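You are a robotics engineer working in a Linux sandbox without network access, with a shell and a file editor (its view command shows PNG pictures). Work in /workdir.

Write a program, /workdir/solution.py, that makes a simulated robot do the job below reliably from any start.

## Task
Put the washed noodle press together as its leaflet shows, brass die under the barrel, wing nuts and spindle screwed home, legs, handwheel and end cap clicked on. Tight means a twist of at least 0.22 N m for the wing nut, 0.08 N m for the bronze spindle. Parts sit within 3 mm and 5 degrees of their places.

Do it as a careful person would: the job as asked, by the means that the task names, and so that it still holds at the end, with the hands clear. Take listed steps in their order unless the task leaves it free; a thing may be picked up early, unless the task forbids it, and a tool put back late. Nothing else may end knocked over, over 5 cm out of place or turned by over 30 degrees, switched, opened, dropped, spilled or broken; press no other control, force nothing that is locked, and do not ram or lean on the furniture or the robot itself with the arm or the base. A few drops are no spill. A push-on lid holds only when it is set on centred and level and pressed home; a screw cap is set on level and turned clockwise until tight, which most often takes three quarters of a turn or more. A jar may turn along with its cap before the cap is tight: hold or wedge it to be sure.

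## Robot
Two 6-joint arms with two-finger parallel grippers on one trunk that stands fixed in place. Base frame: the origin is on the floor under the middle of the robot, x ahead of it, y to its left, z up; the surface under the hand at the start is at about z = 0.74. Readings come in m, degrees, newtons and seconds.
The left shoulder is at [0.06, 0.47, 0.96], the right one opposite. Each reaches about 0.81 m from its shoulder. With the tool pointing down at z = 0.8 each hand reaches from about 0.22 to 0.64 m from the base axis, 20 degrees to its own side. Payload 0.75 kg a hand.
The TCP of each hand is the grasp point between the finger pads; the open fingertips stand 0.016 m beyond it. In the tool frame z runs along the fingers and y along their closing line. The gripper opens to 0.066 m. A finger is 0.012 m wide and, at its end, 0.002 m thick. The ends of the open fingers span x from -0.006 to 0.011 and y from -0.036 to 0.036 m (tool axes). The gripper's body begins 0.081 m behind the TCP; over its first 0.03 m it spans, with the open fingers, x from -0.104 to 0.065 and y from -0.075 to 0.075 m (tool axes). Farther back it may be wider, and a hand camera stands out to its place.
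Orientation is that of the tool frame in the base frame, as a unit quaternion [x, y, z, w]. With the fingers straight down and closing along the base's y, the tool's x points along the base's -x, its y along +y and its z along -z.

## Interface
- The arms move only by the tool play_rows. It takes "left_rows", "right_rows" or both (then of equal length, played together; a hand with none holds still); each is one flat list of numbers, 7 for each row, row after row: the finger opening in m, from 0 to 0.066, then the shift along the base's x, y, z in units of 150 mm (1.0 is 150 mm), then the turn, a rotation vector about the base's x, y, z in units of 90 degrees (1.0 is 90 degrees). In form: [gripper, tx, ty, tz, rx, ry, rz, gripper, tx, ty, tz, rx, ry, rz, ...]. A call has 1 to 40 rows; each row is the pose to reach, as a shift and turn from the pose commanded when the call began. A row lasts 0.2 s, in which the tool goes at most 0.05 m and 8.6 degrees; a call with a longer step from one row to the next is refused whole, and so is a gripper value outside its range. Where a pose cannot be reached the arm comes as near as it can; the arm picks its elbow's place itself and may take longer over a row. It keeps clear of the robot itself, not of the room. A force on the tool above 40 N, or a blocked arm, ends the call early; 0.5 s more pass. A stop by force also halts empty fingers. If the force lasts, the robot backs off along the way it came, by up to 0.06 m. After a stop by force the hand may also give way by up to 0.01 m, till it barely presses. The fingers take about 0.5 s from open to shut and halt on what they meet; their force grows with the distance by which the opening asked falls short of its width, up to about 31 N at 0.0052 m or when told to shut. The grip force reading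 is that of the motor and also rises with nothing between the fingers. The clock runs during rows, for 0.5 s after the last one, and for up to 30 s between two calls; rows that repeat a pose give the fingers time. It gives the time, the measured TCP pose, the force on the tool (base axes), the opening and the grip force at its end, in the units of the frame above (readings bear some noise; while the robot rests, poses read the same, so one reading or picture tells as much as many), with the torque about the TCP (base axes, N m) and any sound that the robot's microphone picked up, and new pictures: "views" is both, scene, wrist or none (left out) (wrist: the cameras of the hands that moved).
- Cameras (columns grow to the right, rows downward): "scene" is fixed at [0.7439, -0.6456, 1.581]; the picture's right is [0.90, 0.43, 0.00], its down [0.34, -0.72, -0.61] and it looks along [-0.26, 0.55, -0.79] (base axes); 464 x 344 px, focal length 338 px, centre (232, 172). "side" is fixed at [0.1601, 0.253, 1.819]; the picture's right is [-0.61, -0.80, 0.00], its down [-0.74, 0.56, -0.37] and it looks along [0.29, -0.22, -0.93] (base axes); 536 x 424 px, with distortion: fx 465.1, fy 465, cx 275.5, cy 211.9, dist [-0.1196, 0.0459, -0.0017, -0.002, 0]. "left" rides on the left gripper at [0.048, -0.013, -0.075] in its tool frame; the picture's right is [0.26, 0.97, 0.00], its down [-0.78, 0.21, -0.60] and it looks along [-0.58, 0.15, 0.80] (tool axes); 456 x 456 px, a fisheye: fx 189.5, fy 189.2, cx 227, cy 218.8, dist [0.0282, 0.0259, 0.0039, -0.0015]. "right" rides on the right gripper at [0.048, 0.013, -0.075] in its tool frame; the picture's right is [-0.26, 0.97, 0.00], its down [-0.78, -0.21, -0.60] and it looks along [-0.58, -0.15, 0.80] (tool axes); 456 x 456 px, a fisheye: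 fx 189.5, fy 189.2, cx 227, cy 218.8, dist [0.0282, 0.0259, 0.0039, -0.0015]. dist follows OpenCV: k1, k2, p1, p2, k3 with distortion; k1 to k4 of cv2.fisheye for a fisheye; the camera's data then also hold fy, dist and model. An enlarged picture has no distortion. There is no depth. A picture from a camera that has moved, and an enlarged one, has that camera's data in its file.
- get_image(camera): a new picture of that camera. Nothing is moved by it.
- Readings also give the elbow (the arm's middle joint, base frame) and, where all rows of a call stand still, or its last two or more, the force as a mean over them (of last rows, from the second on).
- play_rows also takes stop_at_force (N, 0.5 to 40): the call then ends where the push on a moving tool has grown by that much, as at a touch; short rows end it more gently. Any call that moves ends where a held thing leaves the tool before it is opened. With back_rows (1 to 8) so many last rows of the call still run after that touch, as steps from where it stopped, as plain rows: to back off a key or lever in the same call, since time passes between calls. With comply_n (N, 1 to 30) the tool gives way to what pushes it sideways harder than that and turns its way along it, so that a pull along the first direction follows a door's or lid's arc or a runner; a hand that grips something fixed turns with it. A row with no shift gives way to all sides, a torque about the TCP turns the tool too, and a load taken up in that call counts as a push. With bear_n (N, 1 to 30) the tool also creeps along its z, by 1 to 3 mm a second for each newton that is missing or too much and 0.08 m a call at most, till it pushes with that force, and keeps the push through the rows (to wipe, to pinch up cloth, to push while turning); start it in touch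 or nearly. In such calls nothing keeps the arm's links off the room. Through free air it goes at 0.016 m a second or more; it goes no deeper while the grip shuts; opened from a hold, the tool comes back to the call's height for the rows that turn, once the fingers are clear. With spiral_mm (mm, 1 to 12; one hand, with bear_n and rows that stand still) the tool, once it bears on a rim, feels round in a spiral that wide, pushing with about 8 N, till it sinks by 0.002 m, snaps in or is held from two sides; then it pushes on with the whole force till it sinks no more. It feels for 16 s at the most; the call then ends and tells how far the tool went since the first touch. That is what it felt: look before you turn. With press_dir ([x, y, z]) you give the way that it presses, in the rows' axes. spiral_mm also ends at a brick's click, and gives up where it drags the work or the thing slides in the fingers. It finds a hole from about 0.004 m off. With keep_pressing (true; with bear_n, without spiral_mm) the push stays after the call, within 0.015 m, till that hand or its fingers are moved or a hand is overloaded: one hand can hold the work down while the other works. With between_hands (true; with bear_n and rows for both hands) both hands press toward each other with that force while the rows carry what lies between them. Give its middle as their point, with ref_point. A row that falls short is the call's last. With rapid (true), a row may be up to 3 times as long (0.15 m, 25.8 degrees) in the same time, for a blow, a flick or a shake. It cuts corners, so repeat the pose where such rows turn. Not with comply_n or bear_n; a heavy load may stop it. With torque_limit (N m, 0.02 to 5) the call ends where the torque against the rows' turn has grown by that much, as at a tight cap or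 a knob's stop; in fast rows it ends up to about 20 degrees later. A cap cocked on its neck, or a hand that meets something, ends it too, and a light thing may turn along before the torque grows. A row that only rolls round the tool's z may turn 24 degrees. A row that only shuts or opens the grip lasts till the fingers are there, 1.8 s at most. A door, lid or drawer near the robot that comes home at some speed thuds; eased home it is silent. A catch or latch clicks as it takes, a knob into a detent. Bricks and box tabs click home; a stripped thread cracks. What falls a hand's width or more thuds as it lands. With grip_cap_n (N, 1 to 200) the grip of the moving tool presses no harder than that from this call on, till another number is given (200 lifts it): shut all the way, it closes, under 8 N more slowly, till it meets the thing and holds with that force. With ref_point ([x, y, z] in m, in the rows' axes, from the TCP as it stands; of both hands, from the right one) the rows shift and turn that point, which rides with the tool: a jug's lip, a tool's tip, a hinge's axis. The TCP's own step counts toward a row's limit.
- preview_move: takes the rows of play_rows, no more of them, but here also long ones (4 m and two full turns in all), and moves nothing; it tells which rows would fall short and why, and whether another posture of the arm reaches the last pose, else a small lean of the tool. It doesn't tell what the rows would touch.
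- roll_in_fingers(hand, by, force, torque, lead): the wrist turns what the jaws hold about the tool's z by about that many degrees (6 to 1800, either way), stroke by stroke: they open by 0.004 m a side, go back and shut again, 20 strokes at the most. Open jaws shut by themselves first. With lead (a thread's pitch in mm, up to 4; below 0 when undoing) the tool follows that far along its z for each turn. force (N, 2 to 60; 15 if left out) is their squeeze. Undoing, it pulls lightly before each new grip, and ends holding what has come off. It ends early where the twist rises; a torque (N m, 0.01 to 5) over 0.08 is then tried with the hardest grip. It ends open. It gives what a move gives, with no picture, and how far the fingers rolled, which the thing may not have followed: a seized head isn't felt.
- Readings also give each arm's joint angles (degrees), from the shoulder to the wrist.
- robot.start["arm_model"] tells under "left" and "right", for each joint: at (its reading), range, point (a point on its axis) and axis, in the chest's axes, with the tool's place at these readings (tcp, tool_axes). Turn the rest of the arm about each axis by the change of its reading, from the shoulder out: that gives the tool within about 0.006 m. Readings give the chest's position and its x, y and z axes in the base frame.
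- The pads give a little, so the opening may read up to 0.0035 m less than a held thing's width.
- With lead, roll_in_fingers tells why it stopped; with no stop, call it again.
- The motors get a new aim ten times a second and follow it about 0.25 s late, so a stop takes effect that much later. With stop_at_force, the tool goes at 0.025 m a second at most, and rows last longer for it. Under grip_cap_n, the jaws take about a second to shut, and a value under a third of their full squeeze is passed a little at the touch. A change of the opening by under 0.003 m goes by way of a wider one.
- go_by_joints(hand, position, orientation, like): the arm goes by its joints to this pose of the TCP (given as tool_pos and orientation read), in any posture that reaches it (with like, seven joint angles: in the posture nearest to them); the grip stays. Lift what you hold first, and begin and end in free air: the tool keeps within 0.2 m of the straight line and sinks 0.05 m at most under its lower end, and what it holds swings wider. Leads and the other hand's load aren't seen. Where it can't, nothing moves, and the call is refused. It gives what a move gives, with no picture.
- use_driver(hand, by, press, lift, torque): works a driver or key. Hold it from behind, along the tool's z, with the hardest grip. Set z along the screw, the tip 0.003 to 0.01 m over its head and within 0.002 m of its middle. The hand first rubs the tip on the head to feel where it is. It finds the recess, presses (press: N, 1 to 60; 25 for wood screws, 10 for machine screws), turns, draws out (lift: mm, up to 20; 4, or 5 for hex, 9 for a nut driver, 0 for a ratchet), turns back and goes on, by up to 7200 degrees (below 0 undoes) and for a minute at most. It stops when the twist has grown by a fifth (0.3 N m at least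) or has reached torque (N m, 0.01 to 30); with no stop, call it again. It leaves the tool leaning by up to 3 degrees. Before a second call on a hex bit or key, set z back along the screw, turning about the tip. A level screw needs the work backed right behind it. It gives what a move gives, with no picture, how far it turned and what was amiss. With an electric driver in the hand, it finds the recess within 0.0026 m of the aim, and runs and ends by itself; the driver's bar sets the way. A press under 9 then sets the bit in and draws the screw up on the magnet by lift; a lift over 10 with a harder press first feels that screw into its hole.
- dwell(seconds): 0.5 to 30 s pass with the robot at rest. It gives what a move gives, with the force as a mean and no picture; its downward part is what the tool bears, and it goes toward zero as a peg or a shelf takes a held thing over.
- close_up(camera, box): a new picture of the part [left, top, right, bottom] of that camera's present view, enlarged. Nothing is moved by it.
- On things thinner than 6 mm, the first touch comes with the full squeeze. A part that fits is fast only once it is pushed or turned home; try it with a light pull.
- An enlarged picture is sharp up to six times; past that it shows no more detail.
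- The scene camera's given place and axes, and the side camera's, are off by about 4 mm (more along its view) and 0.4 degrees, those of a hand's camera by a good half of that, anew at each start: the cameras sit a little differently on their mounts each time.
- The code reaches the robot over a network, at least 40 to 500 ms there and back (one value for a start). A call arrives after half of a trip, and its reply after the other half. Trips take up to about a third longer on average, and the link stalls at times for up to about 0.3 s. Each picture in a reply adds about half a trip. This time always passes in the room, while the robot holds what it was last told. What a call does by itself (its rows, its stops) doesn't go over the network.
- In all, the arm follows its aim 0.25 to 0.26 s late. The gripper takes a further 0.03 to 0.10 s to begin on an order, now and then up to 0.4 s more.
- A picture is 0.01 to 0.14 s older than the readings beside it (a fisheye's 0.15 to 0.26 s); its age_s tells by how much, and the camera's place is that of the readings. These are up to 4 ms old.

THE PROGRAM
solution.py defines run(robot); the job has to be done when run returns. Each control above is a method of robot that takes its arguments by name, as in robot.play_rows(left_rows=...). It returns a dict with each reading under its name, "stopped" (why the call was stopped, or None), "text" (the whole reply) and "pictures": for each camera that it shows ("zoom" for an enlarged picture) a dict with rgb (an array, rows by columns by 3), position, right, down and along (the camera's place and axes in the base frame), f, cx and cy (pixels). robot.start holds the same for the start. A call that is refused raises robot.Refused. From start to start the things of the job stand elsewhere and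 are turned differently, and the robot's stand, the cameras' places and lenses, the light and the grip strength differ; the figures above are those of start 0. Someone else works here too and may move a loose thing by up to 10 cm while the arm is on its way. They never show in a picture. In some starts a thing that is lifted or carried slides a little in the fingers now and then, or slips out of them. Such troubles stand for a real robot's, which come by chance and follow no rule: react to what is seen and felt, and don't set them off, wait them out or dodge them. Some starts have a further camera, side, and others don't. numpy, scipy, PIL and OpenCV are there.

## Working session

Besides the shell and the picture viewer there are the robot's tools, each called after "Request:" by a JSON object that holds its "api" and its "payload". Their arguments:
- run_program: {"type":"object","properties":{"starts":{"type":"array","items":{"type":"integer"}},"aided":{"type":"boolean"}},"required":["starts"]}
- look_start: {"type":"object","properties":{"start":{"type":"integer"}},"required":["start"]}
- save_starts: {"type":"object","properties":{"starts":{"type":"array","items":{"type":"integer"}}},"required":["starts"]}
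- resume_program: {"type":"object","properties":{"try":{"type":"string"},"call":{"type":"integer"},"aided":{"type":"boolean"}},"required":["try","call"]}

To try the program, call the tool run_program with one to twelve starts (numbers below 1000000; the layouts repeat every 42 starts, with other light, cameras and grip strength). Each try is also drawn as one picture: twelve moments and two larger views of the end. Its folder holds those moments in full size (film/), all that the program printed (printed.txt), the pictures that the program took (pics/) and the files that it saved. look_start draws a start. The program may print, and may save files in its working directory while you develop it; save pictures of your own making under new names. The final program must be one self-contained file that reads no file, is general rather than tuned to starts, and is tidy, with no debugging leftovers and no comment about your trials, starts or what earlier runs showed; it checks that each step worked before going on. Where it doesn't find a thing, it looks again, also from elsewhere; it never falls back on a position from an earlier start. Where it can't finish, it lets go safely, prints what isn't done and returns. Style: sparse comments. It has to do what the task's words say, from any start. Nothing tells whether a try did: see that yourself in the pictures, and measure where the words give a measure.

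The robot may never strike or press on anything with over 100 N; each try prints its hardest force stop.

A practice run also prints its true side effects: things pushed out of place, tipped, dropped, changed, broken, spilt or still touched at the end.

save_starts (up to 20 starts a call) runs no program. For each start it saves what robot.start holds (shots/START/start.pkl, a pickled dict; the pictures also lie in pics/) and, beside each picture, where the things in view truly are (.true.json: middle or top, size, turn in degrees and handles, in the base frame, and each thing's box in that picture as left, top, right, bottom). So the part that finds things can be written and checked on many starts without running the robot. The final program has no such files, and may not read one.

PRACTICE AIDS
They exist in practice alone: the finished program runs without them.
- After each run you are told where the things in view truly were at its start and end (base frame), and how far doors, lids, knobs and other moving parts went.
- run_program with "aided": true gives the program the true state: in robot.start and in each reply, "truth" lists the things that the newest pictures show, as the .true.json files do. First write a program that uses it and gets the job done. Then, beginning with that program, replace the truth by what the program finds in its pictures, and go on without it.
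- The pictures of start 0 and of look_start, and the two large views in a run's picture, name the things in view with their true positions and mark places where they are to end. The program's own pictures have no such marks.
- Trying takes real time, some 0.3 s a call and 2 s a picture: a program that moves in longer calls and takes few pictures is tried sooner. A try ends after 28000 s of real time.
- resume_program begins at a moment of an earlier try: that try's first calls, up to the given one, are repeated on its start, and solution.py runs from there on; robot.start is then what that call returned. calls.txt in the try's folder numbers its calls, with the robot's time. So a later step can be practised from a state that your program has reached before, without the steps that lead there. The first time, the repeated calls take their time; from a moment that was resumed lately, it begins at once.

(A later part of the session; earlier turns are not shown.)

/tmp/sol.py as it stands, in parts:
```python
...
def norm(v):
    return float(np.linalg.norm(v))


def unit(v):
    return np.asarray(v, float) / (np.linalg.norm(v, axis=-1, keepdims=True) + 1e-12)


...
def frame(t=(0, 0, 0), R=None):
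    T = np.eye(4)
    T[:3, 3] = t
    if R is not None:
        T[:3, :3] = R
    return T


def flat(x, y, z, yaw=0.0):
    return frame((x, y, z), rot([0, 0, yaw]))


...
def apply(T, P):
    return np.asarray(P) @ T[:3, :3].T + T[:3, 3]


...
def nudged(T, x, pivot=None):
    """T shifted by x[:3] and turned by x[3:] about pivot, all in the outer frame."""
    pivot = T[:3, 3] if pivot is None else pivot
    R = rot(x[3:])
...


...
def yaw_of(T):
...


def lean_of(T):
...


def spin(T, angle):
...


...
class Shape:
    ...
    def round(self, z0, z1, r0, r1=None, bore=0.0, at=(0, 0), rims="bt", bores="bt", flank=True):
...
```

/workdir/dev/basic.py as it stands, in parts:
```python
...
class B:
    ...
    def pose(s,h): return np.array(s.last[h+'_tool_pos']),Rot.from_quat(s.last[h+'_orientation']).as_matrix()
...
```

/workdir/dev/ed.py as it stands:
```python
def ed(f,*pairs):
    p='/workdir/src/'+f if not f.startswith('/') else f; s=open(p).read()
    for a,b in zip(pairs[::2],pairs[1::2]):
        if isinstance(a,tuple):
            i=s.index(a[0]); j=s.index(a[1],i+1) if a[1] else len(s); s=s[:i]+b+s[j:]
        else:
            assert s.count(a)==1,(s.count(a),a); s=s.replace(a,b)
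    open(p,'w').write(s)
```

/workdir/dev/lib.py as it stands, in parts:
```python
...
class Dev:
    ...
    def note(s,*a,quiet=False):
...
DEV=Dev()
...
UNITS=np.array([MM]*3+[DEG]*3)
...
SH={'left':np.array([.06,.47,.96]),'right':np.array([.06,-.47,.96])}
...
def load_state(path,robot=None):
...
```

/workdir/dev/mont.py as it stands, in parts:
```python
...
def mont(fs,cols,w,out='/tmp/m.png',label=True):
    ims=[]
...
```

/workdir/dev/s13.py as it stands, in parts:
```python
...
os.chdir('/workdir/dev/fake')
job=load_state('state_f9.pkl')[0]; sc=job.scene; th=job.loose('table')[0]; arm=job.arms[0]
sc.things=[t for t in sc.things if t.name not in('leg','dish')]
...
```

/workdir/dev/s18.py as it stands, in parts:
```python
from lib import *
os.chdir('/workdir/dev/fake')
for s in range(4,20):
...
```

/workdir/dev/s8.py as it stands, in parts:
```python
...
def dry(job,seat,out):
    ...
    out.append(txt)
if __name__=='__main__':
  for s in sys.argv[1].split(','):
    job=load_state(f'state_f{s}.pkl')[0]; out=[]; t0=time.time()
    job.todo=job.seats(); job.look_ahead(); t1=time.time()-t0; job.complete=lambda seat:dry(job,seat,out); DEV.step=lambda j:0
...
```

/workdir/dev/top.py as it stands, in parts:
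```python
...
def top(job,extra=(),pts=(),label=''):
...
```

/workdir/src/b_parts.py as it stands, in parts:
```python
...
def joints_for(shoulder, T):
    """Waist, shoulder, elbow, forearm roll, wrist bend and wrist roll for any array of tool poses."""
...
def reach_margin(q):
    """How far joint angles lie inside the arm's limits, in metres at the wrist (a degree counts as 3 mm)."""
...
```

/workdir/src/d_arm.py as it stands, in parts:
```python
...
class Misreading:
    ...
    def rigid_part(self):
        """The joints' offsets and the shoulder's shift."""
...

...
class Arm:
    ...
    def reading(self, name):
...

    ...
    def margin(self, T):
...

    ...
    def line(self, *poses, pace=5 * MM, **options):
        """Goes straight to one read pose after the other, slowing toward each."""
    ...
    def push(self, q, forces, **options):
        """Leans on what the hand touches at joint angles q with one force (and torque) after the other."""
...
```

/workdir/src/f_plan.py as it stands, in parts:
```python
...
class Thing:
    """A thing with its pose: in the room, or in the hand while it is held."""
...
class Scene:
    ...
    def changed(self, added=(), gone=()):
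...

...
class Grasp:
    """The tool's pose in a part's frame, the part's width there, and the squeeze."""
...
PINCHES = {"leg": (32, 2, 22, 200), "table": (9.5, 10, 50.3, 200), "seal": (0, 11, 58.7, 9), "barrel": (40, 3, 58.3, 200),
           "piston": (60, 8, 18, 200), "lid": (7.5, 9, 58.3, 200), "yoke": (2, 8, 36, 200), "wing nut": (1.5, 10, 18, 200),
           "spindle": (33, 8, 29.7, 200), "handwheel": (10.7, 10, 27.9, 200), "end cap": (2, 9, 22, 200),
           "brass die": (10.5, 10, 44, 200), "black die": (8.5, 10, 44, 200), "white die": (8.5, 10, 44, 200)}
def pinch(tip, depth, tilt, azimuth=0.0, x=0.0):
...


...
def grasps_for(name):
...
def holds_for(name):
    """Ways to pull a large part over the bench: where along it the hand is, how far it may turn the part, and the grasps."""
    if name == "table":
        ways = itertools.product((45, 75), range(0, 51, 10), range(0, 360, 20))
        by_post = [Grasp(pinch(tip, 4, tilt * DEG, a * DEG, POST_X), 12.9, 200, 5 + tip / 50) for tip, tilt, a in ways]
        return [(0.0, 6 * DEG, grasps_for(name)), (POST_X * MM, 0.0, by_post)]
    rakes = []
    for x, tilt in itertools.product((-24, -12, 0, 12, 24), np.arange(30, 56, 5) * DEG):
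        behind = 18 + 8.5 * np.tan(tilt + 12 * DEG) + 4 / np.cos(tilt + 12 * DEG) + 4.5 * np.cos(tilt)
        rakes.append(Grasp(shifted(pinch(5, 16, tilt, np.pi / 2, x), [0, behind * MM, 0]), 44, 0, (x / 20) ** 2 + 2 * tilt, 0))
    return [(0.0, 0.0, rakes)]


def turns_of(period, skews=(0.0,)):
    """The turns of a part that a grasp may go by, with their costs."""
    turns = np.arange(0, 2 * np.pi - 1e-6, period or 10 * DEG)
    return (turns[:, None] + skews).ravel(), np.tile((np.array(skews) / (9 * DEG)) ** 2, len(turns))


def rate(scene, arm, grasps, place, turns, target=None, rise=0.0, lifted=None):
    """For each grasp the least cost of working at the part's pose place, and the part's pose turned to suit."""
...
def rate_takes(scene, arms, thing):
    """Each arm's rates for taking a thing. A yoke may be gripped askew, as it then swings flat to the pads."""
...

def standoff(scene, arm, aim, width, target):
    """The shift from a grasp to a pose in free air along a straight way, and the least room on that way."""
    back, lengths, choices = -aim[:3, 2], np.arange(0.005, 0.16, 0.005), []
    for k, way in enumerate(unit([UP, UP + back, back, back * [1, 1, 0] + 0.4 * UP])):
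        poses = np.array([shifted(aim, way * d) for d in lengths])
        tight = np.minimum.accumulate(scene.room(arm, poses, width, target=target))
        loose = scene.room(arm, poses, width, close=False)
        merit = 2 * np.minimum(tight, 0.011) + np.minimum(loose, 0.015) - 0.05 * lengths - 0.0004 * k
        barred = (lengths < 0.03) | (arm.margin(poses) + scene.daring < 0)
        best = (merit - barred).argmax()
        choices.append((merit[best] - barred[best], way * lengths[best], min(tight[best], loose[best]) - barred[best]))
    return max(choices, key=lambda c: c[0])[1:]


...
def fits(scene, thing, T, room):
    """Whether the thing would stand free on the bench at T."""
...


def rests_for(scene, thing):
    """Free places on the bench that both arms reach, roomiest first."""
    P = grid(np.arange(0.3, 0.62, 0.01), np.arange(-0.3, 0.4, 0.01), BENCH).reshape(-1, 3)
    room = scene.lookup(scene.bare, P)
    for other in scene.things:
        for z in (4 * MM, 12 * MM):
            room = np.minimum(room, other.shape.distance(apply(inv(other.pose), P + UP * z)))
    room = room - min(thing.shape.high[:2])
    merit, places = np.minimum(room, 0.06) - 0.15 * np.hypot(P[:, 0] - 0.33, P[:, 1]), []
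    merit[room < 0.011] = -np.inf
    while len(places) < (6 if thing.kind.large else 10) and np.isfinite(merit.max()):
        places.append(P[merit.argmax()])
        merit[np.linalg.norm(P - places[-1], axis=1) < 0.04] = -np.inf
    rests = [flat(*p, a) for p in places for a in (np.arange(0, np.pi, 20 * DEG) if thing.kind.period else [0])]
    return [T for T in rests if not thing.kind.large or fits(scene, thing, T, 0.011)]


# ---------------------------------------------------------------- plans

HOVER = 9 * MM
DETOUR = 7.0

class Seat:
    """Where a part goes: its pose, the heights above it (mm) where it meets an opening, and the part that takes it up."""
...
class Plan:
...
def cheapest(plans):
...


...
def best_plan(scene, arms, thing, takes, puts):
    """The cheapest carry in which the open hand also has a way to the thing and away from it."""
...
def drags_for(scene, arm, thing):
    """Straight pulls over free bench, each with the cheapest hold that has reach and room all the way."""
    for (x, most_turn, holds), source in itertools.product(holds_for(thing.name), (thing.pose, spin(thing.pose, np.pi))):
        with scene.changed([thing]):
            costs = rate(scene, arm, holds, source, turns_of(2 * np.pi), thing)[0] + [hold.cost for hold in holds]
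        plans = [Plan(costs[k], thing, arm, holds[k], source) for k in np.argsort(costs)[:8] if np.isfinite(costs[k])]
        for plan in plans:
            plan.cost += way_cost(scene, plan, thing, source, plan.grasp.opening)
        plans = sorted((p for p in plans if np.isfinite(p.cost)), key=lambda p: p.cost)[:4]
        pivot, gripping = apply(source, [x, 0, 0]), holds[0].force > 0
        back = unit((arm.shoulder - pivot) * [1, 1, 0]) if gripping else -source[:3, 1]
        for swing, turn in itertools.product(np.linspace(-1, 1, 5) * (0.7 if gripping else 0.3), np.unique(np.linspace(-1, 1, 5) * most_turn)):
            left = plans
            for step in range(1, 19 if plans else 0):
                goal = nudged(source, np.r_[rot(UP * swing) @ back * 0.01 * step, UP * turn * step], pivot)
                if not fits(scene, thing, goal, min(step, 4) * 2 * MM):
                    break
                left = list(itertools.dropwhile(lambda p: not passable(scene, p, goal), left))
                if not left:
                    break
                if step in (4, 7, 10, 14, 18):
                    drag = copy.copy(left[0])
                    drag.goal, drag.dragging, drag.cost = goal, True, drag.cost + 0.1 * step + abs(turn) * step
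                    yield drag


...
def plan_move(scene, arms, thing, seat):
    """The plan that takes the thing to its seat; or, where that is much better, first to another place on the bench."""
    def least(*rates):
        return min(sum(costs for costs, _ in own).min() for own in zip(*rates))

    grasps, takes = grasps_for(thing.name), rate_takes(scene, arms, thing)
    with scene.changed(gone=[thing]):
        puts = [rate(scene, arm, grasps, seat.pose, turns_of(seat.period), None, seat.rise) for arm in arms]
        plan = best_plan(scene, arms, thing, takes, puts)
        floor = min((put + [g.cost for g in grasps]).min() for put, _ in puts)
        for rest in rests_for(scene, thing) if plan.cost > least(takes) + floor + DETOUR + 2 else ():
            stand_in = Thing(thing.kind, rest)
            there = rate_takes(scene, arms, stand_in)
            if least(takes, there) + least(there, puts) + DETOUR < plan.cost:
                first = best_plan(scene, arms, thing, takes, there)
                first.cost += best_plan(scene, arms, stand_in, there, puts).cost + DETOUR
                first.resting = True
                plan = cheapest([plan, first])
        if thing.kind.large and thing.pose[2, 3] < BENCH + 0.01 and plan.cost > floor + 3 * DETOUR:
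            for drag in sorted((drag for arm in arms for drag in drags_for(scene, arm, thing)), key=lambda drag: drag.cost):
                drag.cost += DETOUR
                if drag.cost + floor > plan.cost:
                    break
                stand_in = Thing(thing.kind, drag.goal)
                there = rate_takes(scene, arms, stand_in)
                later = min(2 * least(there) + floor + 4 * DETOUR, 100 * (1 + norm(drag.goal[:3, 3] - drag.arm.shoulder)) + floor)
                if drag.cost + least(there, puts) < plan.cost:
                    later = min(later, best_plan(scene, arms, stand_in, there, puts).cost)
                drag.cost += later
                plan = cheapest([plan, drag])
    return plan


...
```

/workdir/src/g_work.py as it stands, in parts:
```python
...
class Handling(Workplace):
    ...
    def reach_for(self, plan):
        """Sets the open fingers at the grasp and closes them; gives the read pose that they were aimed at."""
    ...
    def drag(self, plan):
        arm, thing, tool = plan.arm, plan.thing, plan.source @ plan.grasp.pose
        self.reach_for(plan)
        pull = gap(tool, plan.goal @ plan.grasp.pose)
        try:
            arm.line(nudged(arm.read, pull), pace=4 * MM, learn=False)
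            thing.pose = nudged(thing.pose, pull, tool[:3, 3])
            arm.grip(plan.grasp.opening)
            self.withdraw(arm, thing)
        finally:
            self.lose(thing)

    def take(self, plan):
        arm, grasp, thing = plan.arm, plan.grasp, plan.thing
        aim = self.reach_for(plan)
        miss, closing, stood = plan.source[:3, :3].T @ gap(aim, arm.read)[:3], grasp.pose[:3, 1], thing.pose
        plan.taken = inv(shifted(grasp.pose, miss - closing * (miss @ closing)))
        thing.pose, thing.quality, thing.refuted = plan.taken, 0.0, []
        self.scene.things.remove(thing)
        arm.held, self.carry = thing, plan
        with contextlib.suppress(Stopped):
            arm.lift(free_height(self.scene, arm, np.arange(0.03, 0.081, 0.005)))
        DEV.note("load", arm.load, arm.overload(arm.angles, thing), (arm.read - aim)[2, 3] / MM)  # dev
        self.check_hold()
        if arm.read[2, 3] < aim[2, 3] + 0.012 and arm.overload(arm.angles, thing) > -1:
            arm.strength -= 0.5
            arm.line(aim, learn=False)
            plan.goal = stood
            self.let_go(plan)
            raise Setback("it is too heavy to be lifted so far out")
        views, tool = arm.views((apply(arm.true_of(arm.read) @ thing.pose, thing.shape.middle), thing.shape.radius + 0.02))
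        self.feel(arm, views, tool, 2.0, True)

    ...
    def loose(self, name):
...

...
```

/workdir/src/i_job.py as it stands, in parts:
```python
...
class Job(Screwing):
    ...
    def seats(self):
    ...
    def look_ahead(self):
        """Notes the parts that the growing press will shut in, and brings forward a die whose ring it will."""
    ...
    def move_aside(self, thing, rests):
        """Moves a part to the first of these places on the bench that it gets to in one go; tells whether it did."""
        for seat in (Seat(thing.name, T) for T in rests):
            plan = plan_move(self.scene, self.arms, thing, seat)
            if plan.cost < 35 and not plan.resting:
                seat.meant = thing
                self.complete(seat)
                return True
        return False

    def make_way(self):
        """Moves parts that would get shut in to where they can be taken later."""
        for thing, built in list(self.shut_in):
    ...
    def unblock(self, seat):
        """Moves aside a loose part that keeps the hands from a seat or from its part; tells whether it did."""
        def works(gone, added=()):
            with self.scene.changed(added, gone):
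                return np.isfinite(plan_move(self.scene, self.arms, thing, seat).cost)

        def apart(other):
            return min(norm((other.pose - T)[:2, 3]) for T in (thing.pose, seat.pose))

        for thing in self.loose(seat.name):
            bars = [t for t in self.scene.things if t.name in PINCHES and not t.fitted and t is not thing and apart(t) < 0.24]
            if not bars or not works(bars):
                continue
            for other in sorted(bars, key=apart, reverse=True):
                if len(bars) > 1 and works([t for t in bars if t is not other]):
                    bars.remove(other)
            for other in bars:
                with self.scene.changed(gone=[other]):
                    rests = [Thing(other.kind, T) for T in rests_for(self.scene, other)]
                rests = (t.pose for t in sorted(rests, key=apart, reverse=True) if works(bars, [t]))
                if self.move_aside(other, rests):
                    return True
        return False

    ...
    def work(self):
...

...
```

View /tmp/m.png

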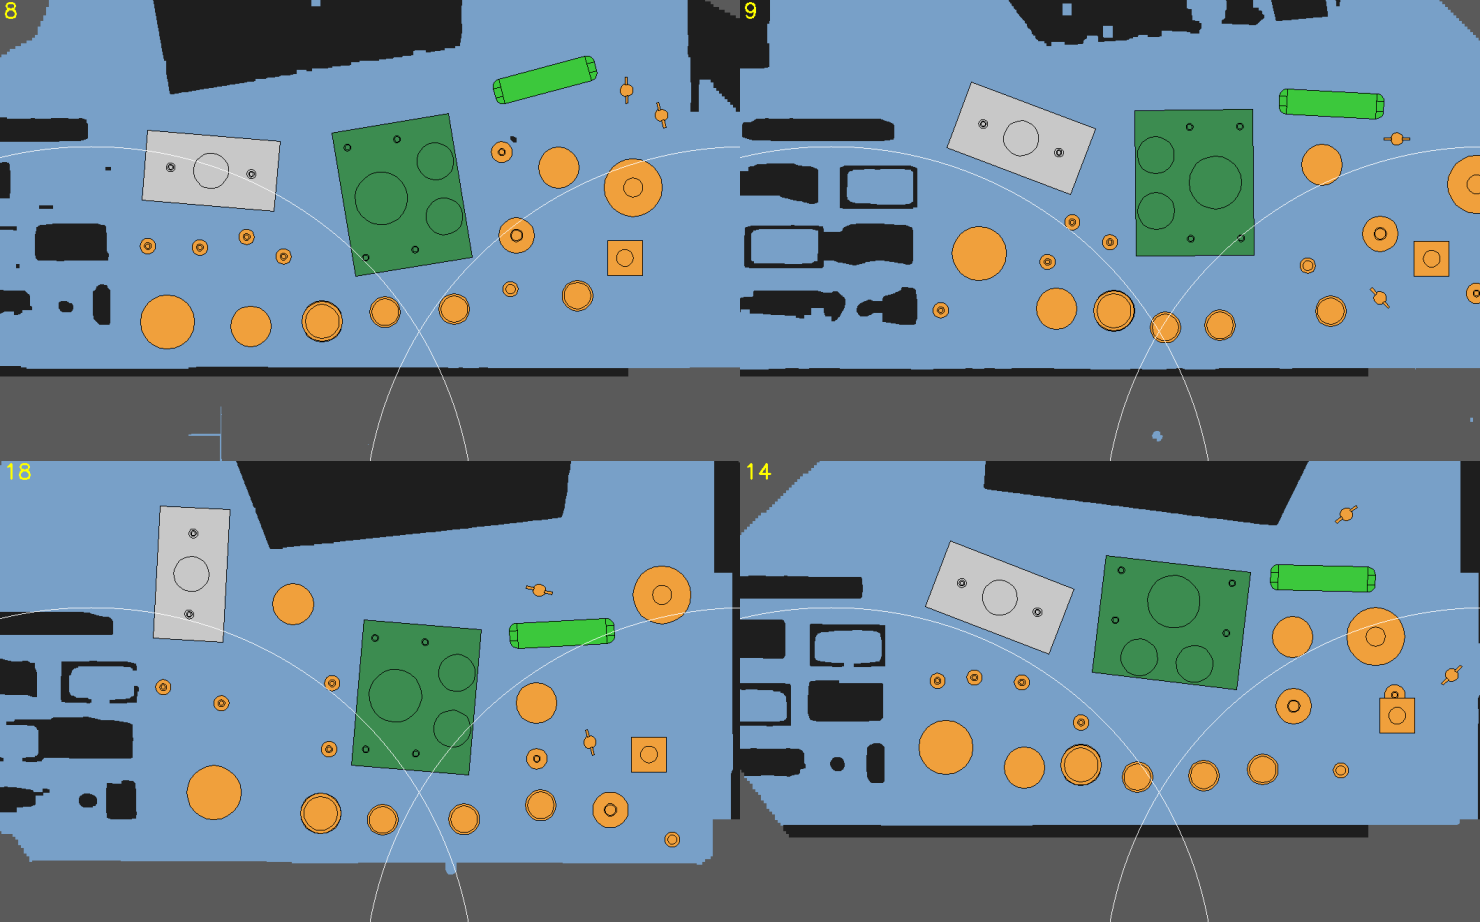

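```bash
cd /workdir/dev; cat > s19.py <<'EOF'
from lib import *
os.chdir('/workdir/dev/fake')
job=load_state('state_f9.pkl')[0]; job.todo=job.seats(); sc=job.scene
for seat in job.todo[:5]:
    t=job.loose(seat.name)[0]; t.pose=seat.pose; t.fitted=True
seat=job.todo[5]; th=job.loose('table')[0]; G=grasps_for('table')
print(seat.pose[:3,3],[norm((seat.pose[:3,3]-a.shoulder)[:2]) for a in job.arms])
with sc.changed(gone=[th]):
    for a in job.arms:
        c,_=rate(sc,a,G,seat.pose,turns_of(seat.period),None,seat.rise)
        print(a.hand,[(round(180-lean_of(g.pose)/DEG),round(yaw_of(g.pose)/DEG),round(x)) for g,x in zip(G,c) if np.isfinite(x)])
    R=rests_for(sc,th); print(len(R),[ (T[:2,3].round(2).tolist(),round(yaw_of(T)/DEG)) for T in R])
EOF
python3 s19.py; python3 - <<'EOF'
import json,glob
for f in glob.glob('/workdir/shots/14/**/*scene*.true.json',recursive=True)[:1]:
    d=json.load(open(f)); 
    for t in (d if isinstance(d,list) else d.get('things',d)): print({k:t[k] for k in t if k in('name','middle','top','turn')})
EOF
```

```text
[ 0.56 -0.08  0.82] [0.7430178077917259, 0.6324444540973285]
left []
right [(20, -160, 4), (20, -130, 3), (15, -160, 6), (15, -130, 6), (15, -160, 6), (15, -150, 5), (15, -140, 5), (15, -130, 6), (35, -100, 2), (35, -90, 3), (35, -80, 7), (40, -100, 2), (40, -90, 2), (40, -80, 6), (45, -100, 2), (45, -90, 2), (45, -80, 5), (50, -100, 3), (50, -90, 3), (50, -80, 4), (55, -100, 3), (55, -90, 3), (55, -80, 5), (60, -100, 4), (60, -90, 3), (60, -80, 6), (65, -100, 4), (65, -90, 4), (65, -80, 7)]
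48 [([0.52, 0.15], 0), ([0.52, 0.15], 40), ([0.52, 0.15], 60), ([0.52, 0.15], 80), ([0.52, 0.15], 100), ([0.52, 0.15], 120), ([0.52, 0.15], 140), ([0.51, 0.19], 20), ([0.51, 0.19], 60), ([0.51, 0.19], 80), ([0.51, 0.19], 100), ([0.51, 0.19], 120), ([0.51, 0.19], 140), ([0.51, 0.19], 160), ([0.56, 0.15], 0), ([0.56, 0.15], 20), ([0.56, 0.15], 40), ([0.56, 0.15], 60), ([0.56, 0.15], 80), ([0.56, 0.15], 100), ([0.56, 0.15], 120), ([0.56, 0.15], 140), ([0.56, 0.15], 160), ([0.49, 0.23], 0), ([0.49, 0.23], 40), ([0.49, 0.23], 80), ([0.49, 0.23], 100), ([0.49, 0.23], 120), ([0.49, 0.23], 140), ([0.49, 0.23], 160), ([0.55, 0.19], 0), ([0.55, 0.19], 20), ([0.55, 0.19], 40), ([0.55, 0.19], 60), ([0.55, 0.19], 80), ([0.55, 0.19], 100), ([0.55, 0.19], 120), ([0.55, 0.19], 140), ([0.55, 0.19], 160), ([0.53, 0.23], 0), ([0.53, 0.23], 20), ([0.53, 0.23], 40), ([0.53, 0.23], 60), ([0.53, 0.23], 80), ([0.53, 0.23], 100), ([0.53, 0.23], 120), ([0.53, 0.23], 140), ([0.53, 0.23], 160)]
{'name': 'green press base'}
{'name': 'white catch dish'}
{'name': 'press table'}
{'name': 'brass die'}
{'name': 'black die'}
{'name': 'white die'}
{'name': 'orange seal'}
{'name': 'steel barrel'}
{'name': 'cream piston'}
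{'name': 'blue barrel lid'}
{'name': 'green yoke'}
{'name': 'steel leg'}
{'name': 'steel leg'}
{'name': 'steel leg'}
{'name': 'steel leg'}
{'name': 'wing nut'}
```

```bash
cd /workdir; PYTHONPATH=dev python3 - <<'EOF'
from ed import ed
ed('f_plan.py',"""                later = min(2 * least(there) + floor + 4 * DETOUR, 100 * (1 + norm(drag.goal[:3, 3] - drag.arm.shoulder)) + floor)
""","""                later = min(2 * least(there) + floor + 4 * DETOUR, 100 * (1 + norm(drag.goal[:3, 3] - drag.arm.shoulder)) + floor)
                if least(takes) < 2 * DETOUR:
                    later = np.inf
""")
EOF
cd dev; cat > s19.py <<'EOF'
from lib import *
os.chdir('/workdir/dev/fake')
import s8
class Stop(Exception): pass
def upto(s,name):
    job=load_state(f'state_f{s}.pkl')[0]; out=[]
    job.todo=job.seats(); job.look_ahead()
    def comp(seat):
        if seat.name==name and seat.host: raise Stop
        s8.dry(job,seat,out)
    job.complete=comp; DEV.step=lambda j:0
    try: job.work()
    except Stop: pass
    job.complete=lambda seat:s8.dry(job,seat,out)
    return job,job.todo[0],out
if __name__=='__main__':
    job,seat,out=upto(9,'table'); sc=job.scene; th=job.loose('table')[0]
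    for _ in range(4):
        p=plan_move(sc,job.arms,th,seat); print(p.cost,p.dragging,p.resting,[min(c).round(1) for c,_ in rate_takes(sc,job.arms,th)])
        if not np.isfinite(p.cost): break
        th.pose=p.goal
    print(th.pose[:2,3])
    bars=[t for t in sc.things if t.name in PINCHES and not t.fitted and t is not th and min(norm((t.pose-T)[:2,3]) for T in(th.pose,seat.pose))<.24]
    print([t.name for t in bars])
    with sc.changed(gone=bars):
        t0=time.time(); p=plan_move(sc,job.arms,th,seat); print(p.cost,p.dragging,p.resting,p.goal,time.time()-t0)
        with sc.changed(gone=[th]):
            for T in rests_for(sc,th): print(T[:2,3],round(yaw_of(T)/DEG),[min(c).round(1) for c,_ in rate_takes(sc,job.arms,Thing(th.kind,T))])
EOF
python3 s19.py
```

```text
64.43206765752873 True False [np.float64(inf), np.float64(inf)]
inf False False [np.float64(8.9), np.float64(inf)]
[0.48 0.18]
['yoke', 'seal', 'lid', 'barrel', 'brass die', 'black die', 'end cap']
inf False False None 22.798999547958374
[0.41 0.2 ] 0 [np.float64(4.9), np.float64(inf)]
[0.41 0.2 ] 20 [np.float64(5.0), np.float64(inf)]
[0.41 0.2 ] 40 [np.float64(4.8), np.float64(inf)]
[0.41 0.2 ] 60 [np.float64(4.6), np.float64(inf)]
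[0.41 0.2 ] 80 [np.float64(4.5), np.float64(inf)]
[0.41 0.2 ] 120 [np.float64(4.5), np.float64(inf)]
[0.41 0.2 ] 140 [np.float64(4.6), np.float64(inf)]
[0.41 0.2 ] 160 [np.float64(4.7), np.float64(inf)]
[0.48 0.16] 0 [np.float64(7.0), np.float64(inf)]
[0.48 0.16] 40 [np.float64(13.6), np.float64(inf)]
[0.48 0.16] 60 [np.float64(12.1), np.float64(inf)]
[0.48 0.16] 80 [np.float64(11.1), np.float64(inf)]
[0.48 0.16] 100 [np.float64(7.6), np.float64(inf)]
[0.48 0.16] 120 [np.float64(6.8), np.float64(inf)]
[0.48 0.16] 140 [np.float64(11.7), np.float64(inf)]
[0.48 0.16] 160 [np.float64(8.0), np.float64(inf)]
[0.45 0.19] 0 [np.float64(4.9), np.float64(inf)]
[0.45 0.19] 20 [np.float64(5.0), np.float64(inf)]
[0.45 0.19] 40 [np.float64(4.7), np.float64(inf)]
[0.45 0.19] 60 [np.float64(4.6), np.float64(inf)]
[0.45 0.19] 80 [np.float64(4.5), np.float64(inf)]
[0.45 0.19] 100 [np.float64(4.4), np.float64(inf)]
[0.45 0.19] 120 [np.float64(4.4), np.float64(inf)]
[0.45 0.19] 140 [np.float64(4.5), np.float64(inf)]
[0.45 0.19] 160 [np.float64(4.7), np.float64(inf)]
[0.52 0.15] 0 [np.float64(11.8), np.float64(inf)]
[0.52 0.15] 20 [np.float64(8.0), np.float64(inf)]
[0.52 0.15] 40 [np.float64(21.6), np.float64(inf)]
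[0.52 0.15] 60 [np.float64(inf), np.float64(inf)]
[0.52 0.15] 80 [np.float64(11.6), np.float64(inf)]
[0.52 0.15] 100 [np.float64(8.5), np.float64(inf)]
[0.52 0.15] 120 [np.float64(19.3), np.float64(inf)]
[0.52 0.15] 140 [np.float64(inf), np.float64(inf)]
[0.52 0.15] 160 [np.float64(inf), np.float64(inf)]
[0.44 0.23] 0 [np.float64(4.9), np.float64(inf)]
[0.44 0.23] 20 [np.float64(5.0), np.float64(inf)]
[0.44 0.23] 40 [np.float64(4.8), np.float64(inf)]
[0.44 0.23] 60 [np.float64(4.6), np.float64(inf)]
[0.44 0.23] 80 [np.float64(4.5), np.float64(inf)]
[0.44 0.23] 100 [np.float64(4.5), np.float64(inf)]
[0.44 0.23] 120 [np.float64(4.5), np.float64(inf)]
[0.44 0.23] 140 [np.float64(4.5), np.float64(inf)]
[0.44 0.23] 160 [np.float64(4.7), np.float64(inf)]
[0.49 0.2 ] 0 [np.float64(6.9), np.float64(inf)]
[0.49 0.2 ] 20 [np.float64(7.1), np.float64(inf)]
[0.49 0.2 ] 40 [np.float64(7.2), np.float64(inf)]
[0.49 0.2 ] 60 [np.float64(6.9), np.float64(inf)]
[0.49 0.2 ] 80 [np.float64(6.5), np.float64(inf)]
[0.49 0.2 ] 100 [np.float64(6.4), np.float64(inf)]
[0.49 0.2 ] 120 [np.float64(6.4), np.float64(inf)]
[0.49 0.2 ] 140 [np.float64(6.6), np.float64(inf)]
[0.49 0.2 ] 160 [np.float64(6.8), np.float64(inf)]
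```

```bash
cd /workdir; PYTHONPATH=dev python3 - <<'EOF'
from ed import ed
ed('f_plan.py',('    room = room - min(thing.shape.high[:2])','\n\n\n# ---------------------------------------------------------------- plans'),'''    room, large = room - min(thing.shape.high[:2]), thing.kind.large
    merit, rests = np.minimum(room, 0.016 if large else 0.06) - 0.15 * np.hypot(P[:, 0] - 0.33, P[:, 1]), []
    merit[room < 0.011] = -np.inf
    while len(rests) < (6 if large else 10) and np.isfinite(merit.max()):
        place = P[merit.argmax()]
        turned = [flat(*place, a) for a in (np.arange(0, np.pi, 20 * DEG) if thing.kind.period else [0])]
        turned = [T for T in turned if not large or fits(scene, thing, T, 0.011)]
        rests += [turned] * bool(turned)
        merit[np.linalg.norm(P - place, axis=1) < (0.04 if turned else 0.005)] = -np.inf
    return sum(rests, [])''')
ed('i_job.py',('            for other in bars:\n                with self.scene.changed(gone=[other]):','\n        return False\n\n    def complete'),'''            for other in bars:
                with self.scene.changed(gone=[other]):
                    rests = [Thing(other.kind, T) for T in rests_for(self.scene, other)]
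                moved |= self.move_aside(other, (t.pose for t in sorted(rests, key=apart, reverse=True) if works(bars, [t])))
            if moved:
                break''',
'        for thing in self.loose(seat.name):\n            bars','        moved = False\n        for thing in self.loose(seat.name):\n            bars',
'                break\n        return False\n\n    def complete','                break\n        return moved\n\n    def complete',
'"""Moves aside a loose part that keeps the hands from a seat or from its part; tells whether it did."""','"""Moves aside the loose parts that keep the hands from a seat or from its part; tells whether it did."""')
EOF
cat dev/ed.py; grep -n "def rests_for" -A22 src/f_plan.py; grep -n "def unblock" -A28 src/i_job.py
```

```text
def ed(f,*pairs):
    p='/workdir/src/'+f if not f.startswith('/') else f; s=open(p).read()
    for a,b in zip(pairs[::2],pairs[1::2]):
        if isinstance(a,tuple):
            i=s.index(a[0]); j=s.index(a[1],i+1) if a[1] else len(s); s=s[:i]+b+s[j:]
        else:
            assert s.count(a)==1,(s.count(a),a); s=s.replace(a,b)
    open(p,'w').write(s)
304:def rests_for(scene, thing):
305-    """Free places on the bench that both arms reach, roomiest first."""
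306-    P = grid(np.arange(0.3, 0.62, 0.01), np.arange(-0.3, 0.4, 0.01), BENCH).reshape(-1, 3)
307-    room = scene.lookup(scene.bare, P)
308-    for other in scene.things:
309-        for z in (4 * MM, 12 * MM):
310-            room = np.minimum(room, other.shape.distance(apply(inv(other.pose), P + UP * z)))
311-    room, large = room - min(thing.shape.high[:2]), thing.kind.large
312-    merit, rests = np.minimum(room, 0.016 if large else 0.06) - 0.15 * np.hypot(P[:, 0] - 0.33, P[:, 1]), []
313-    merit[room < 0.011] = -np.inf
314-    while len(rests) < (6 if large else 10) and np.isfinite(merit.max()):
315-        place = P[merit.argmax()]
316-        turned = [flat(*place, a) for a in (np.arange(0, np.pi, 20 * DEG) if thing.kind.period else [0])]
317-        turned = [T for T in turned if not large or fits(scene, thing, T, 0.011)]
318-        rests += [turned] * bool(turned)
319-        merit[np.linalg.norm(P - place, axis=1) < (0.04 if turned else 0.005)] = -np.inf
320-    return sum(rests, [])
321-
322-
323-# ---------------------------------------------------------------- plans
324-
325-HOVER = 9 * MM
326-DETOUR = 7.0
77:    def unblock(self, seat):
78-        """Moves aside the loose parts that keep the hands from a seat or from its part; tells whether it did."""
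79-        def works(gone, added=()):
80-            with self.scene.changed(added, gone):
81-                return np.isfinite(plan_move(self.scene, self.arms, thing, seat).cost)
82-
83-        def apart(other):
84-            return min(norm((other.pose - T)[:2, 3]) for T in (thing.pose, seat.pose))
85-
86-        moved = False
87-        for thing in self.loose(seat.name):
88-            bars = [t for t in self.scene.things if t.name in PINCHES and not t.fitted and t is not thing and apart(t) < 0.24]
89-            if not bars or not works(bars):
90-                continue
91-            for other in sorted(bars, key=apart, reverse=True):
92-                if len(bars) > 1 and works([t for t in bars if t is not other]):
93-                    bars.remove(other)
94-            for other in bars:
95-                with self.scene.changed(gone=[other]):
96-                    rests = [Thing(other.kind, T) for T in rests_for(self.scene, other)]
97-                moved |= self.move_aside(other, (t.pose for t in sorted(rests, key=apart, reverse=True) if works(bars, [t])))
98-            if moved:
99-                break
100-        return moved
101-
102-    def complete(self, seat):
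103-        """Works at a seat until its part is in place; after a setback it goes on from how things then stand."""
104-        upset, stuck, patience, self.scene.daring = False, 0, 16, 0.0
105-        while patience > 0:
```

```bash
cd /workdir/dev; (OMP_NUM_THREADS=1 timeout 550 python3 s8.py 9 > /tmp/a.txt 2>&1 &
cat > s20.py <<'EOF'
from s19 import *
from top import top
job,seat,out=upto(8,'yoke'); sc=job.scene; th=job.loose('yoke')[0]
save=[t.name for t in sc.things if not t.fitted]; print(save)
bars=[t for t in sc.things if t.name in PINCHES and not t.fitted and t is not th and min(norm((t.pose-T)[:2,3]) for T in(th.pose,seat.pose))<.24]
print([t.name for t in bars],th.pose[:2,3],yaw_of(th.pose)/DEG)
with sc.changed(gone=bars):
    print([min(c).round(1) for c,_ in rate_takes(sc,job.arms,th)])
    with sc.changed(gone=[th]):
        for a in job.arms:
            for source in (th.pose,spin(th.pose,np.pi)):
                H=holds_for('yoke')[0][2]
                with sc.changed([th]): print(a.hand,rate(sc,a,H,source,turns_of(2*np.pi),th)[0].round(0), a.margin(np.array([source@h.pose for h in H]))/MM)
            print([(round(d.cost),d.goal[:2,3].round(2)) for d in drags_for(sc,a,th)])
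        print([rate(sc,a,grasps_for('yoke'),seat.pose,turns_of(seat.period),None,seat.rise)[0].min() for a in job.arms])
mont([top(job)],1,900)
EOF
OMP_NUM_THREADS=1 python3 s20.py; wait); cat /tmp/a.txt
```

```text
['yoke', 'handwheel', '', 'black die', 'white die', 'spindle', 'holder', 'end cap', 'wing nut', 'wing nut']
['handwheel', 'black die', 'spindle', 'end cap', 'wing nut', 'wing nut'] [ 0.71 -0.18] 105.0
[np.float64(inf), np.float64(inf)]
left [inf inf inf inf inf inf inf inf inf inf inf inf inf inf inf inf inf inf inf inf inf inf inf inf inf inf inf inf inf inf] [-33.76 -35.41 -37.27 -39.34 -41.6  -44.04 -33.81 -35.47 -37.35 -39.44 -41.72 -44.18 -33.86 -35.54 -37.44 -39.54 -41.84 -44.33 -33.9  -35.6  -37.52 -39.64 -41.96 -44.47 -33.95 -35.67 -37.6  -39.75
 -42.09 -44.62]
left [inf inf inf inf inf inf inf inf inf inf inf inf inf inf inf inf inf inf inf inf inf inf inf inf inf inf inf inf inf inf] [-34.34 -36.3  -38.57 -41.11 -43.9  -46.91 -34.28 -36.22 -38.45 -40.96 -43.72 -46.68 -34.22 -36.13 -38.34 -40.81 -43.53 -46.46 -34.16 -36.05 -38.23 -40.67 -43.35 -46.24 -34.1  -35.97 -38.12 -40.53
 -43.18 -46.03]
[]
right [inf inf inf inf inf inf inf inf inf inf inf inf inf inf inf inf inf inf inf inf inf inf inf inf inf inf inf inf inf inf] [-35.4  -37.37 -39.59 -42.02 -44.67 -47.54 -35.39 -37.36 -39.57 -42.   -44.65 -47.51 -35.38 -37.34 -39.55 -41.98 -44.62 -47.48 -35.36 -37.32 -39.53 -41.95 -44.59 -47.44 -35.35 -37.31 -39.5  -41.92
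 -44.55 -47.4 ]
right [inf inf inf inf inf inf inf inf inf inf inf inf inf inf inf inf inf inf inf inf inf inf inf inf inf inf inf inf inf inf] [-36.61 -39.38 -42.61 -46.29 -36.61 -30.75 -36.64 -39.42 -42.66 -46.36 -29.42 -26.02 -36.67 -39.45 -42.71 -46.42 -24.57 -22.31 -36.69 -39.49 -42.76 -33.35 -20.88 -19.31 -36.71 -39.52 -42.8  -27.65
 -17.95 -16.84]
[]
[np.float64(2.0040170851996635), np.float64(2.6932532367923967)]
9 (6+71s) [] table:l30/64~[1.1,-1.2]XXXX(52,63)
```

```bash
cd /workdir/dev; grep -n "def reach_margin" -B32 -A12 ../src/b_parts.py; grep -n '"yoke"' -A8 ../src/b_parts.py | head -30; cat > s21.py <<'EOF'
from lib import *
sh=SH['right']
job=load_state('/workdir/dev/fake/state_f8.pkl')[0]
for tipz in (3,5,10,15,20):
  out=[]
  for tilt in range(20,76,5):
    best=0
    for r in np.arange(.5,.85,.002):
        T=frame([sh[0]+r,sh[1],BENCH])@pinch(tipz,16,tilt*DEG)
        if reach_margin(joints_for(sh,T))>0: best=r; 
    T=frame([sh[0]+best,sh[1],BENCH])@pinch(tipz,16,tilt*DEG)
    out.append(f'{tilt}:{best:.3f}')
  print(tipz,*out)
for a in job.arms: print(a.misreading.rigid_part())
EOF
python3 s21.py
```

```text
67-def tool_turn(azimuth, tilt, roll=0.0):
68-    """The tool pointing down, then leaning so that the fingers point out along azimuth."""
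69-    return about(2, azimuth) @ about(1, -np.asarray(tilt)) @ DOWN @ about(2, roll)
70-
71-
72-def joints_for(shoulder, T):
73-    """Waist, shoulder, elbow, forearm roll, wrist bend and wrist roll for any array of tool poses."""
74-    w = T[..., :3, 3] - WRIST * T[..., :3, 2] - shoulder
75-    d = np.linalg.norm(w, axis=-1)
76-    waist = np.arctan2(w[..., 1], w[..., 0])
77-    lift = np.arccos(np.clip((UPPER_ARM ** 2 + d * d - FOREARM ** 2) / (2 * UPPER_ARM * d), -1, 1))
78-    elbow = np.arccos(np.clip((d * d - UPPER_ARM ** 2 - FOREARM ** 2) / (2 * UPPER_ARM * FOREARM), -1, 1))
79-    pitch = -np.arcsin(w[..., 2] / d) - lift
80-    M = np.swapaxes(about(2, waist) @ about(1, pitch + elbow), -1, -2) @ T[..., :3, :3] @ TOOL_AXES.T
81-    bend = np.arccos(np.clip(M[..., 0, 0], -1, 1))
82-    return np.stack([waist, pitch, elbow, np.arctan2(M[..., 1, 0], -M[..., 2, 0]), bend,
83-                     np.arctan2(M[..., 0, 1], M[..., 0, 2])], -1)
84-
85-
86-def forward(shoulder, q):
87-    """The tool pose, and each joint's point and axis, for any array of joint angles."""
88-    R, p, points, axes = np.eye(3), np.zeros(q.shape[:-1] + (3,)) + shoulder, [], []
89-    for j, (axis, length) in enumerate(zip((2, 1, 1, 0, 1, 0), (0, UPPER_ARM, FOREARM, 0, 0, WRIST))):
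90-        R = R @ about(axis, q[..., j])
91-        points.append(p)
92-        axes.append(R[..., axis])
93-        p = p + length * R[..., 0]
94-    T = np.zeros(q.shape[:-1] + (4, 4))
95-    T[..., :3, :3], T[..., :3, 3], T[..., 3, 3] = R @ TOOL_AXES, p, 1
96-    return T, np.array(points), np.array(axes)
97-
98-
99:def reach_margin(q):
100-    """How far joint angles lie inside the arm's limits, in metres at the wrist (a degree counts as 3 mm)."""
101-    stretch = np.sqrt(UPPER_ARM ** 2 + FOREARM ** 2 + 2 * UPPER_ARM * FOREARM * np.cos(np.maximum(q[..., 2], 0)))
102-    q = q / DEG
103-    turns = np.min([-9.8 - q[..., 1], (q[..., 4] - 8) / 2, 124 - q[..., 4], 110 - np.abs(q[..., 3]),
104-                    172 - np.abs(q[..., 5]), 160 - q[..., 2]], 0)
105-    return np.minimum(0.603 - stretch, turns * 3 * MM)
106-
107-
108-# ---------------------------------------------------------------- the gripper's shape
109-
110-FINGER = [(16, -2, 7, 2.5), (0, -7.7, 10.4, 10), (-16, -13.5, 14, 17), (-35, -20, 18, 24), (-58, -26, 24, 26)]
111-PAD = np.array([(x, 0, z) for x in (-3, 2.5, 8) for z in (-4, 3, 9, 15)]) * MM
36:        "yoke": Shape().slab(0, 14, 75, 18, 11, [(-POST_X, 0, 4.4), (POST_X, 0, 4.4), (0, 0, 6.45)], spacing=2),
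37-        "nut": nut,
38-        "spindle": Shape().round(0, 34, 5.85).round(34, 48, 14.8).round(48, 75.5, 4.95).round(75.5, 77, 3.8, rims="", flank=False),
39-        "wheel": Shape().round(0, 10.2, 41.45, bore=32.7).round(0, 17.2, 13.7, bore=5.3),
40-        "cap": Shape().round(0.8, 15.8, 10.92).round(15.8, 19.7, 10.92, 6.85, rims="t"),
41-        "holder": Shape().slab(0, 5, 25, 25).round(5, 25, 12, bore=7),
42-    }
43-
44-
3 20:0.666 25:0.680 30:0.696 35:0.708 40:0.720 45:0.730 50:0.736 55:0.000 60:0.000 65:0.000 70:0.000 75:0.000
5 20:0.666 25:0.682 30:0.696 35:0.710 40:0.722 45:0.730 50:0.738 55:0.000 60:0.000 65:0.000 70:0.000 75:0.000
10 20:0.666 25:0.682 30:0.698 35:0.710 40:0.722 45:0.732 50:0.740 55:0.744 60:0.000 65:0.000 70:0.000 75:0.000
15 20:0.668 25:0.684 30:0.698 35:0.712 40:0.724 45:0.734 50:0.742 55:0.748 60:0.000 65:0.000 70:0.000 75:0.000
20 20:0.668 25:0.684 30:0.700 35:0.714 40:0.726 45:0.736 50:0.744 55:0.750 60:0.000 65:0.000 70:0.000 75:0.000
(array([ 0.01,  0.  , -0.  , -0.02,  0.  , -0.01]), array([-0., -0.,  0.]))
(array([-0.  , -0.  ,  0.  , -0.01, -0.  ,  0.04]), array([-0., -0.,  0.]))
```

```bash
cd /workdir; PYTHONPATH=dev python3 - <<'EOF'
from ed import ed
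ed('f_plan.py',('    rakes = []','\n\n\ndef turns_of'),'''    ways = itertools.product((-20, 0, 20), range(30, 56, 5), range(30, 151, 15))
    on_top = [Grasp(pinch(19, 16, tilt * DEG, a * DEG, x), 16 / abs(np.cos(a * DEG)) if abs(a - 90) > 20 else 44, 0, (x / 10) ** 2 + tilt / 30 + ((a - 90) / 25) ** 2, 0)
              for x, tilt, a in ways]
    return [(0.0, 5 * DEG, on_top)]''',
"""        pivot, gripping = apply(source, [x, 0, 0]), holds[0].force > 0
        back = unit((arm.shoulder - pivot) * [1, 1, 0]) if gripping else -source[:3, 1]
        for swing, turn in itertools.product(np.linspace(-1, 1, 5) * (0.7 if gripping else 0.3), np.unique(np.linspace(-1, 1, 5) * most_turn)):
""","""        pivot = apply(source, [x, 0, 0])
        back = unit((arm.shoulder - pivot) * [1, 1, 0])
        for swing, turn in itertools.product(np.linspace(-0.7, 0.7, 5), np.unique(np.linspace(-1, 1, 5) * most_turn)):
""")
ed('g_work.py',"""            arm.line(nudged(arm.read, pull), pace=4 * MM, learn=False)
""","""            bearing = -UP * 7 * (not plan.grasp.force)
            arm.push(arm.angles, [bearing * k / 4 for k in range(1, 5)])
            DEV.note("bearing", gap(aim, arm.read) / UNITS, arm.reading("ft_force"))  # dev
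            arm.line(nudged(arm.read, pull), pace=4 * MM, learn=False, force=bearing)
            DEV.note("pulled", gap(nudged(aim, pull), arm.read) / UNITS, arm.reading("ft_force"))  # dev
""","""        self.reach_for(plan)
        pull =""","""        aim = self.reach_for(plan)
        pull =""")
EOF
grep -n "STATE" runs/027_start8/log.txt runs/027_start9/log.txt; cd dev; sed -i 's/^                with sc.changed(\[th\]): print.*/                pass/' s20.py; OMP_NUM_THREADS=1 python3 s20.py;  OMP_NUM_THREADS=1 python3 s8.py 8
```

```text
runs/027_start8/log.txt:30:33 80s STATE 0 call 33
runs/027_start9/log.txt:30:35 80s STATE 0 call 35
['yoke', 'handwheel', '', 'black die', 'white die', 'spindle', 'holder', 'end cap', 'wing nut', 'wing nut']
['handwheel', 'black die', 'spindle', 'end cap', 'wing nut', 'wing nut'] [ 0.71 -0.18] 105.0
[np.float64(inf), np.float64(inf)]
[]
[(8, array([ 0.67, -0.17])), (8, array([ 0.67, -0.18])), (9, array([ 0.64, -0.19])), (8, array([ 0.67, -0.18])), (7, array([ 0.67, -0.18])), (7, array([ 0.67, -0.2 ])), (8, array([ 0.64, -0.21])), (8, array([ 0.61, -0.22])), (9, array([ 0.58, -0.24])), (7, array([ 0.67, -0.2 ])), (7, array([ 0.64, -0.21])), (7, array([ 0.67, -0.2 ])), (7, array([ 0.68, -0.21])), (8, array([ 0.66, -0.23])), (8, array([ 0.63, -0.25])), (9, array([ 0.61, -0.28])), (10, array([ 0.58, -0.31])), (7, array([ 0.68, -0.21])), (7, array([ 0.66, -0.23])), (8, array([ 0.63, -0.25])), (8, array([ 0.61, -0.28])), (9, array([ 0.58, -0.31])), (7, array([ 0.68, -0.21])), (7, array([ 0.66, -0.23])), (8, array([ 0.63, -0.25])), (9, array([ 0.61, -0.28])), (10, array([ 0.58, -0.31])), (7, array([ 0.68, -0.21])), (7, array([ 0.66, -0.23])), (8, array([ 0.63, -0.25])), (8, array([ 0.61, -0.28])), (9, array([ 0.58, -0.31])), (7, array([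 0.68, -0.21])), (8, array([ 0.66, -0.23])), (8, array([ 0.63, -0.25])), (9, array([ 0.61, -0.28])), (10, array([ 0.58, -0.31])), (7, array([ 0.69, -0.22])), (8, array([ 0.68, -0.24])), (8, array([ 0.66, -0.27])), (9, array([ 0.64, -0.31])), (11, array([ 0.63, -0.34])), (7, array([ 0.69, -0.22])), (7, array([ 0.68, -0.24])), (8, array([ 0.66, -0.27])), (8, array([ 0.64, -0.31])), (9, array([ 0.63, -0.34])), (7, array([ 0.69, -0.22])), (7, array([ 0.68, -0.24])), (8, array([ 0.66, -0.27])), (9, array([ 0.64, -0.31])), (7, array([ 0.69, -0.22])), (7, array([ 0.68, -0.24])), (8, array([ 0.66, -0.27])), (8, array([ 0.64, -0.31])), (7, array([ 0.69, -0.22])), (8, array([ 0.68, -0.24])), (8, array([ 0.66, -0.27])), (9, array([ 0.64, -0.31]))]
[np.float64(2.0040170851996635), np.float64(2.6932532367923967)]
8 (6+74s) [] table:l0/25~[0.4,-0.8]l50/11[-1.6,0.7] seal:l40/20 yoke:r45/42~r50/26 wing :r30/29>l35/11@93
```

```bash
cd /workdir/dev; cat > s22.py <<'EOF'
from s19 import *
from top import top
job,seat,out=upto(9,'table'); sc=job.scene; th=job.loose('table')[0]
p=plan_move(sc,job.arms,th,seat); th.pose=p.goal
bars=[t for t in sc.things if t.name in PINCHES and not t.fitted and t is not th and min(norm((t.pose-T)[:2,3]) for T in(th.pose,seat.pose))<.24]
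print([t.name for t in bars])
with sc.changed(gone=bars):
    with sc.changed(gone=[th]):
        R=rests_for(sc,th)
        for T in R: print(T[:2,3],round(yaw_of(T)/DEG),[min(c).round(1) for c,_ in rate_takes(sc,job.arms,Thing(th.kind,T))])
    mont([top(job,[(th.shape,T) for T in R[:4]])],1,900)
    t0=time.time(); p=plan_move(sc,job.arms,th,seat); print(p.cost,p.dragging,p.resting,p.goal,time.time()-t0)
EOF
OMP_NUM_THREADS=1 python3 s22.py
```

```text
['yoke', 'seal', 'lid', 'barrel', 'brass die', 'black die', 'end cap']
[ 0.37 -0.08] 80 [np.float64(inf), np.float64(4.4)]
[ 0.37 -0.08] 100 [np.float64(inf), np.float64(4.5)]
[0.4  0.16] 0 [np.float64(5.0), np.float64(inf)]
[0.44 0.14] 140 [np.float64(5.9), np.float64(inf)]
[0.44 0.14] 160 [np.float64(5.9), np.float64(inf)]
[0.48 0.13] 160 [np.float64(14.4), np.float64(inf)]
[0.37 0.2 ] 100 [np.float64(4.5), np.float64(inf)]
[0.51 0.1 ] 0 [np.float64(20.4), np.float64(inf)]
inf False False None 18.49456286430359
```

View /tmp/m.png

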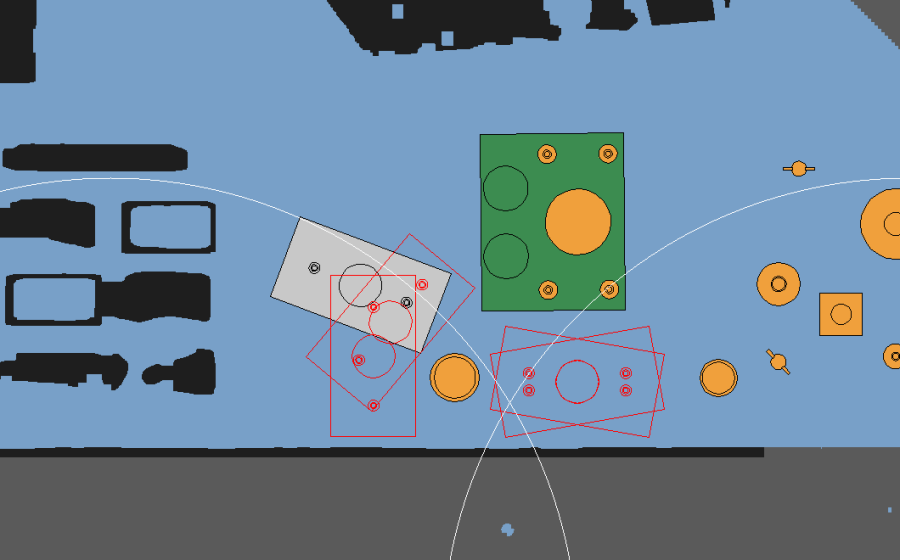

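```bash
cd /workdir; PYTHONPATH=dev python3 - <<'EOF'
from ed import ed
ed('f_plan.py',('        for rest in rests_for(scene, thing) if plan.cost','        if thing.kind.large and thing.pose[2, 3] < BENCH + 0.01 and plan'),'''        for rest in rests_for(scene, thing) if plan.cost > least(takes) + floor + DETOUR + 2 else ():
            stand_in = Thing(thing.kind, rest)
            there = rate_takes(scene, arms, stand_in)
            if least(takes) + least(there, puts) + DETOUR < plan.cost:
                first = best_plan(scene, arms, thing, takes, rate_puts(scene, arms, Seat(thing.name, rest)))
                first.cost += best_plan(scene, arms, stand_in, there, puts).cost + DETOUR
                first.resting = True
                plan = cheapest([plan, first])
''',
"        puts = [rate(scene, arm, grasps, seat.pose, turns_of(seat.period), None, seat.rise) for arm in arms]\n","        puts = rate_puts(scene, arms, seat)\n",
"def standoff(scene","""def rate_puts(scene, arms, seat):
    return [rate(scene, arm, grasps_for(seat.name), seat.pose, turns_of(seat.period), None, seat.rise) for arm in arms]


def standoff(scene""")
EOF
cd dev; sed -i 's/        for T in R: print.*/        pass/' s22.py; OMP_NUM_THREADS=1 python3 s22.py;  OMP_NUM_THREADS=1 timeout 500 python3 s8.py 9
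```

```text
['yoke', 'seal', 'lid', 'barrel', 'brass die', 'black die', 'end cap']
inf False False None 19.048670530319214
9 (6+89s) [] table:l30/64~[1.1,-1.2]XXXX(52,63)
```

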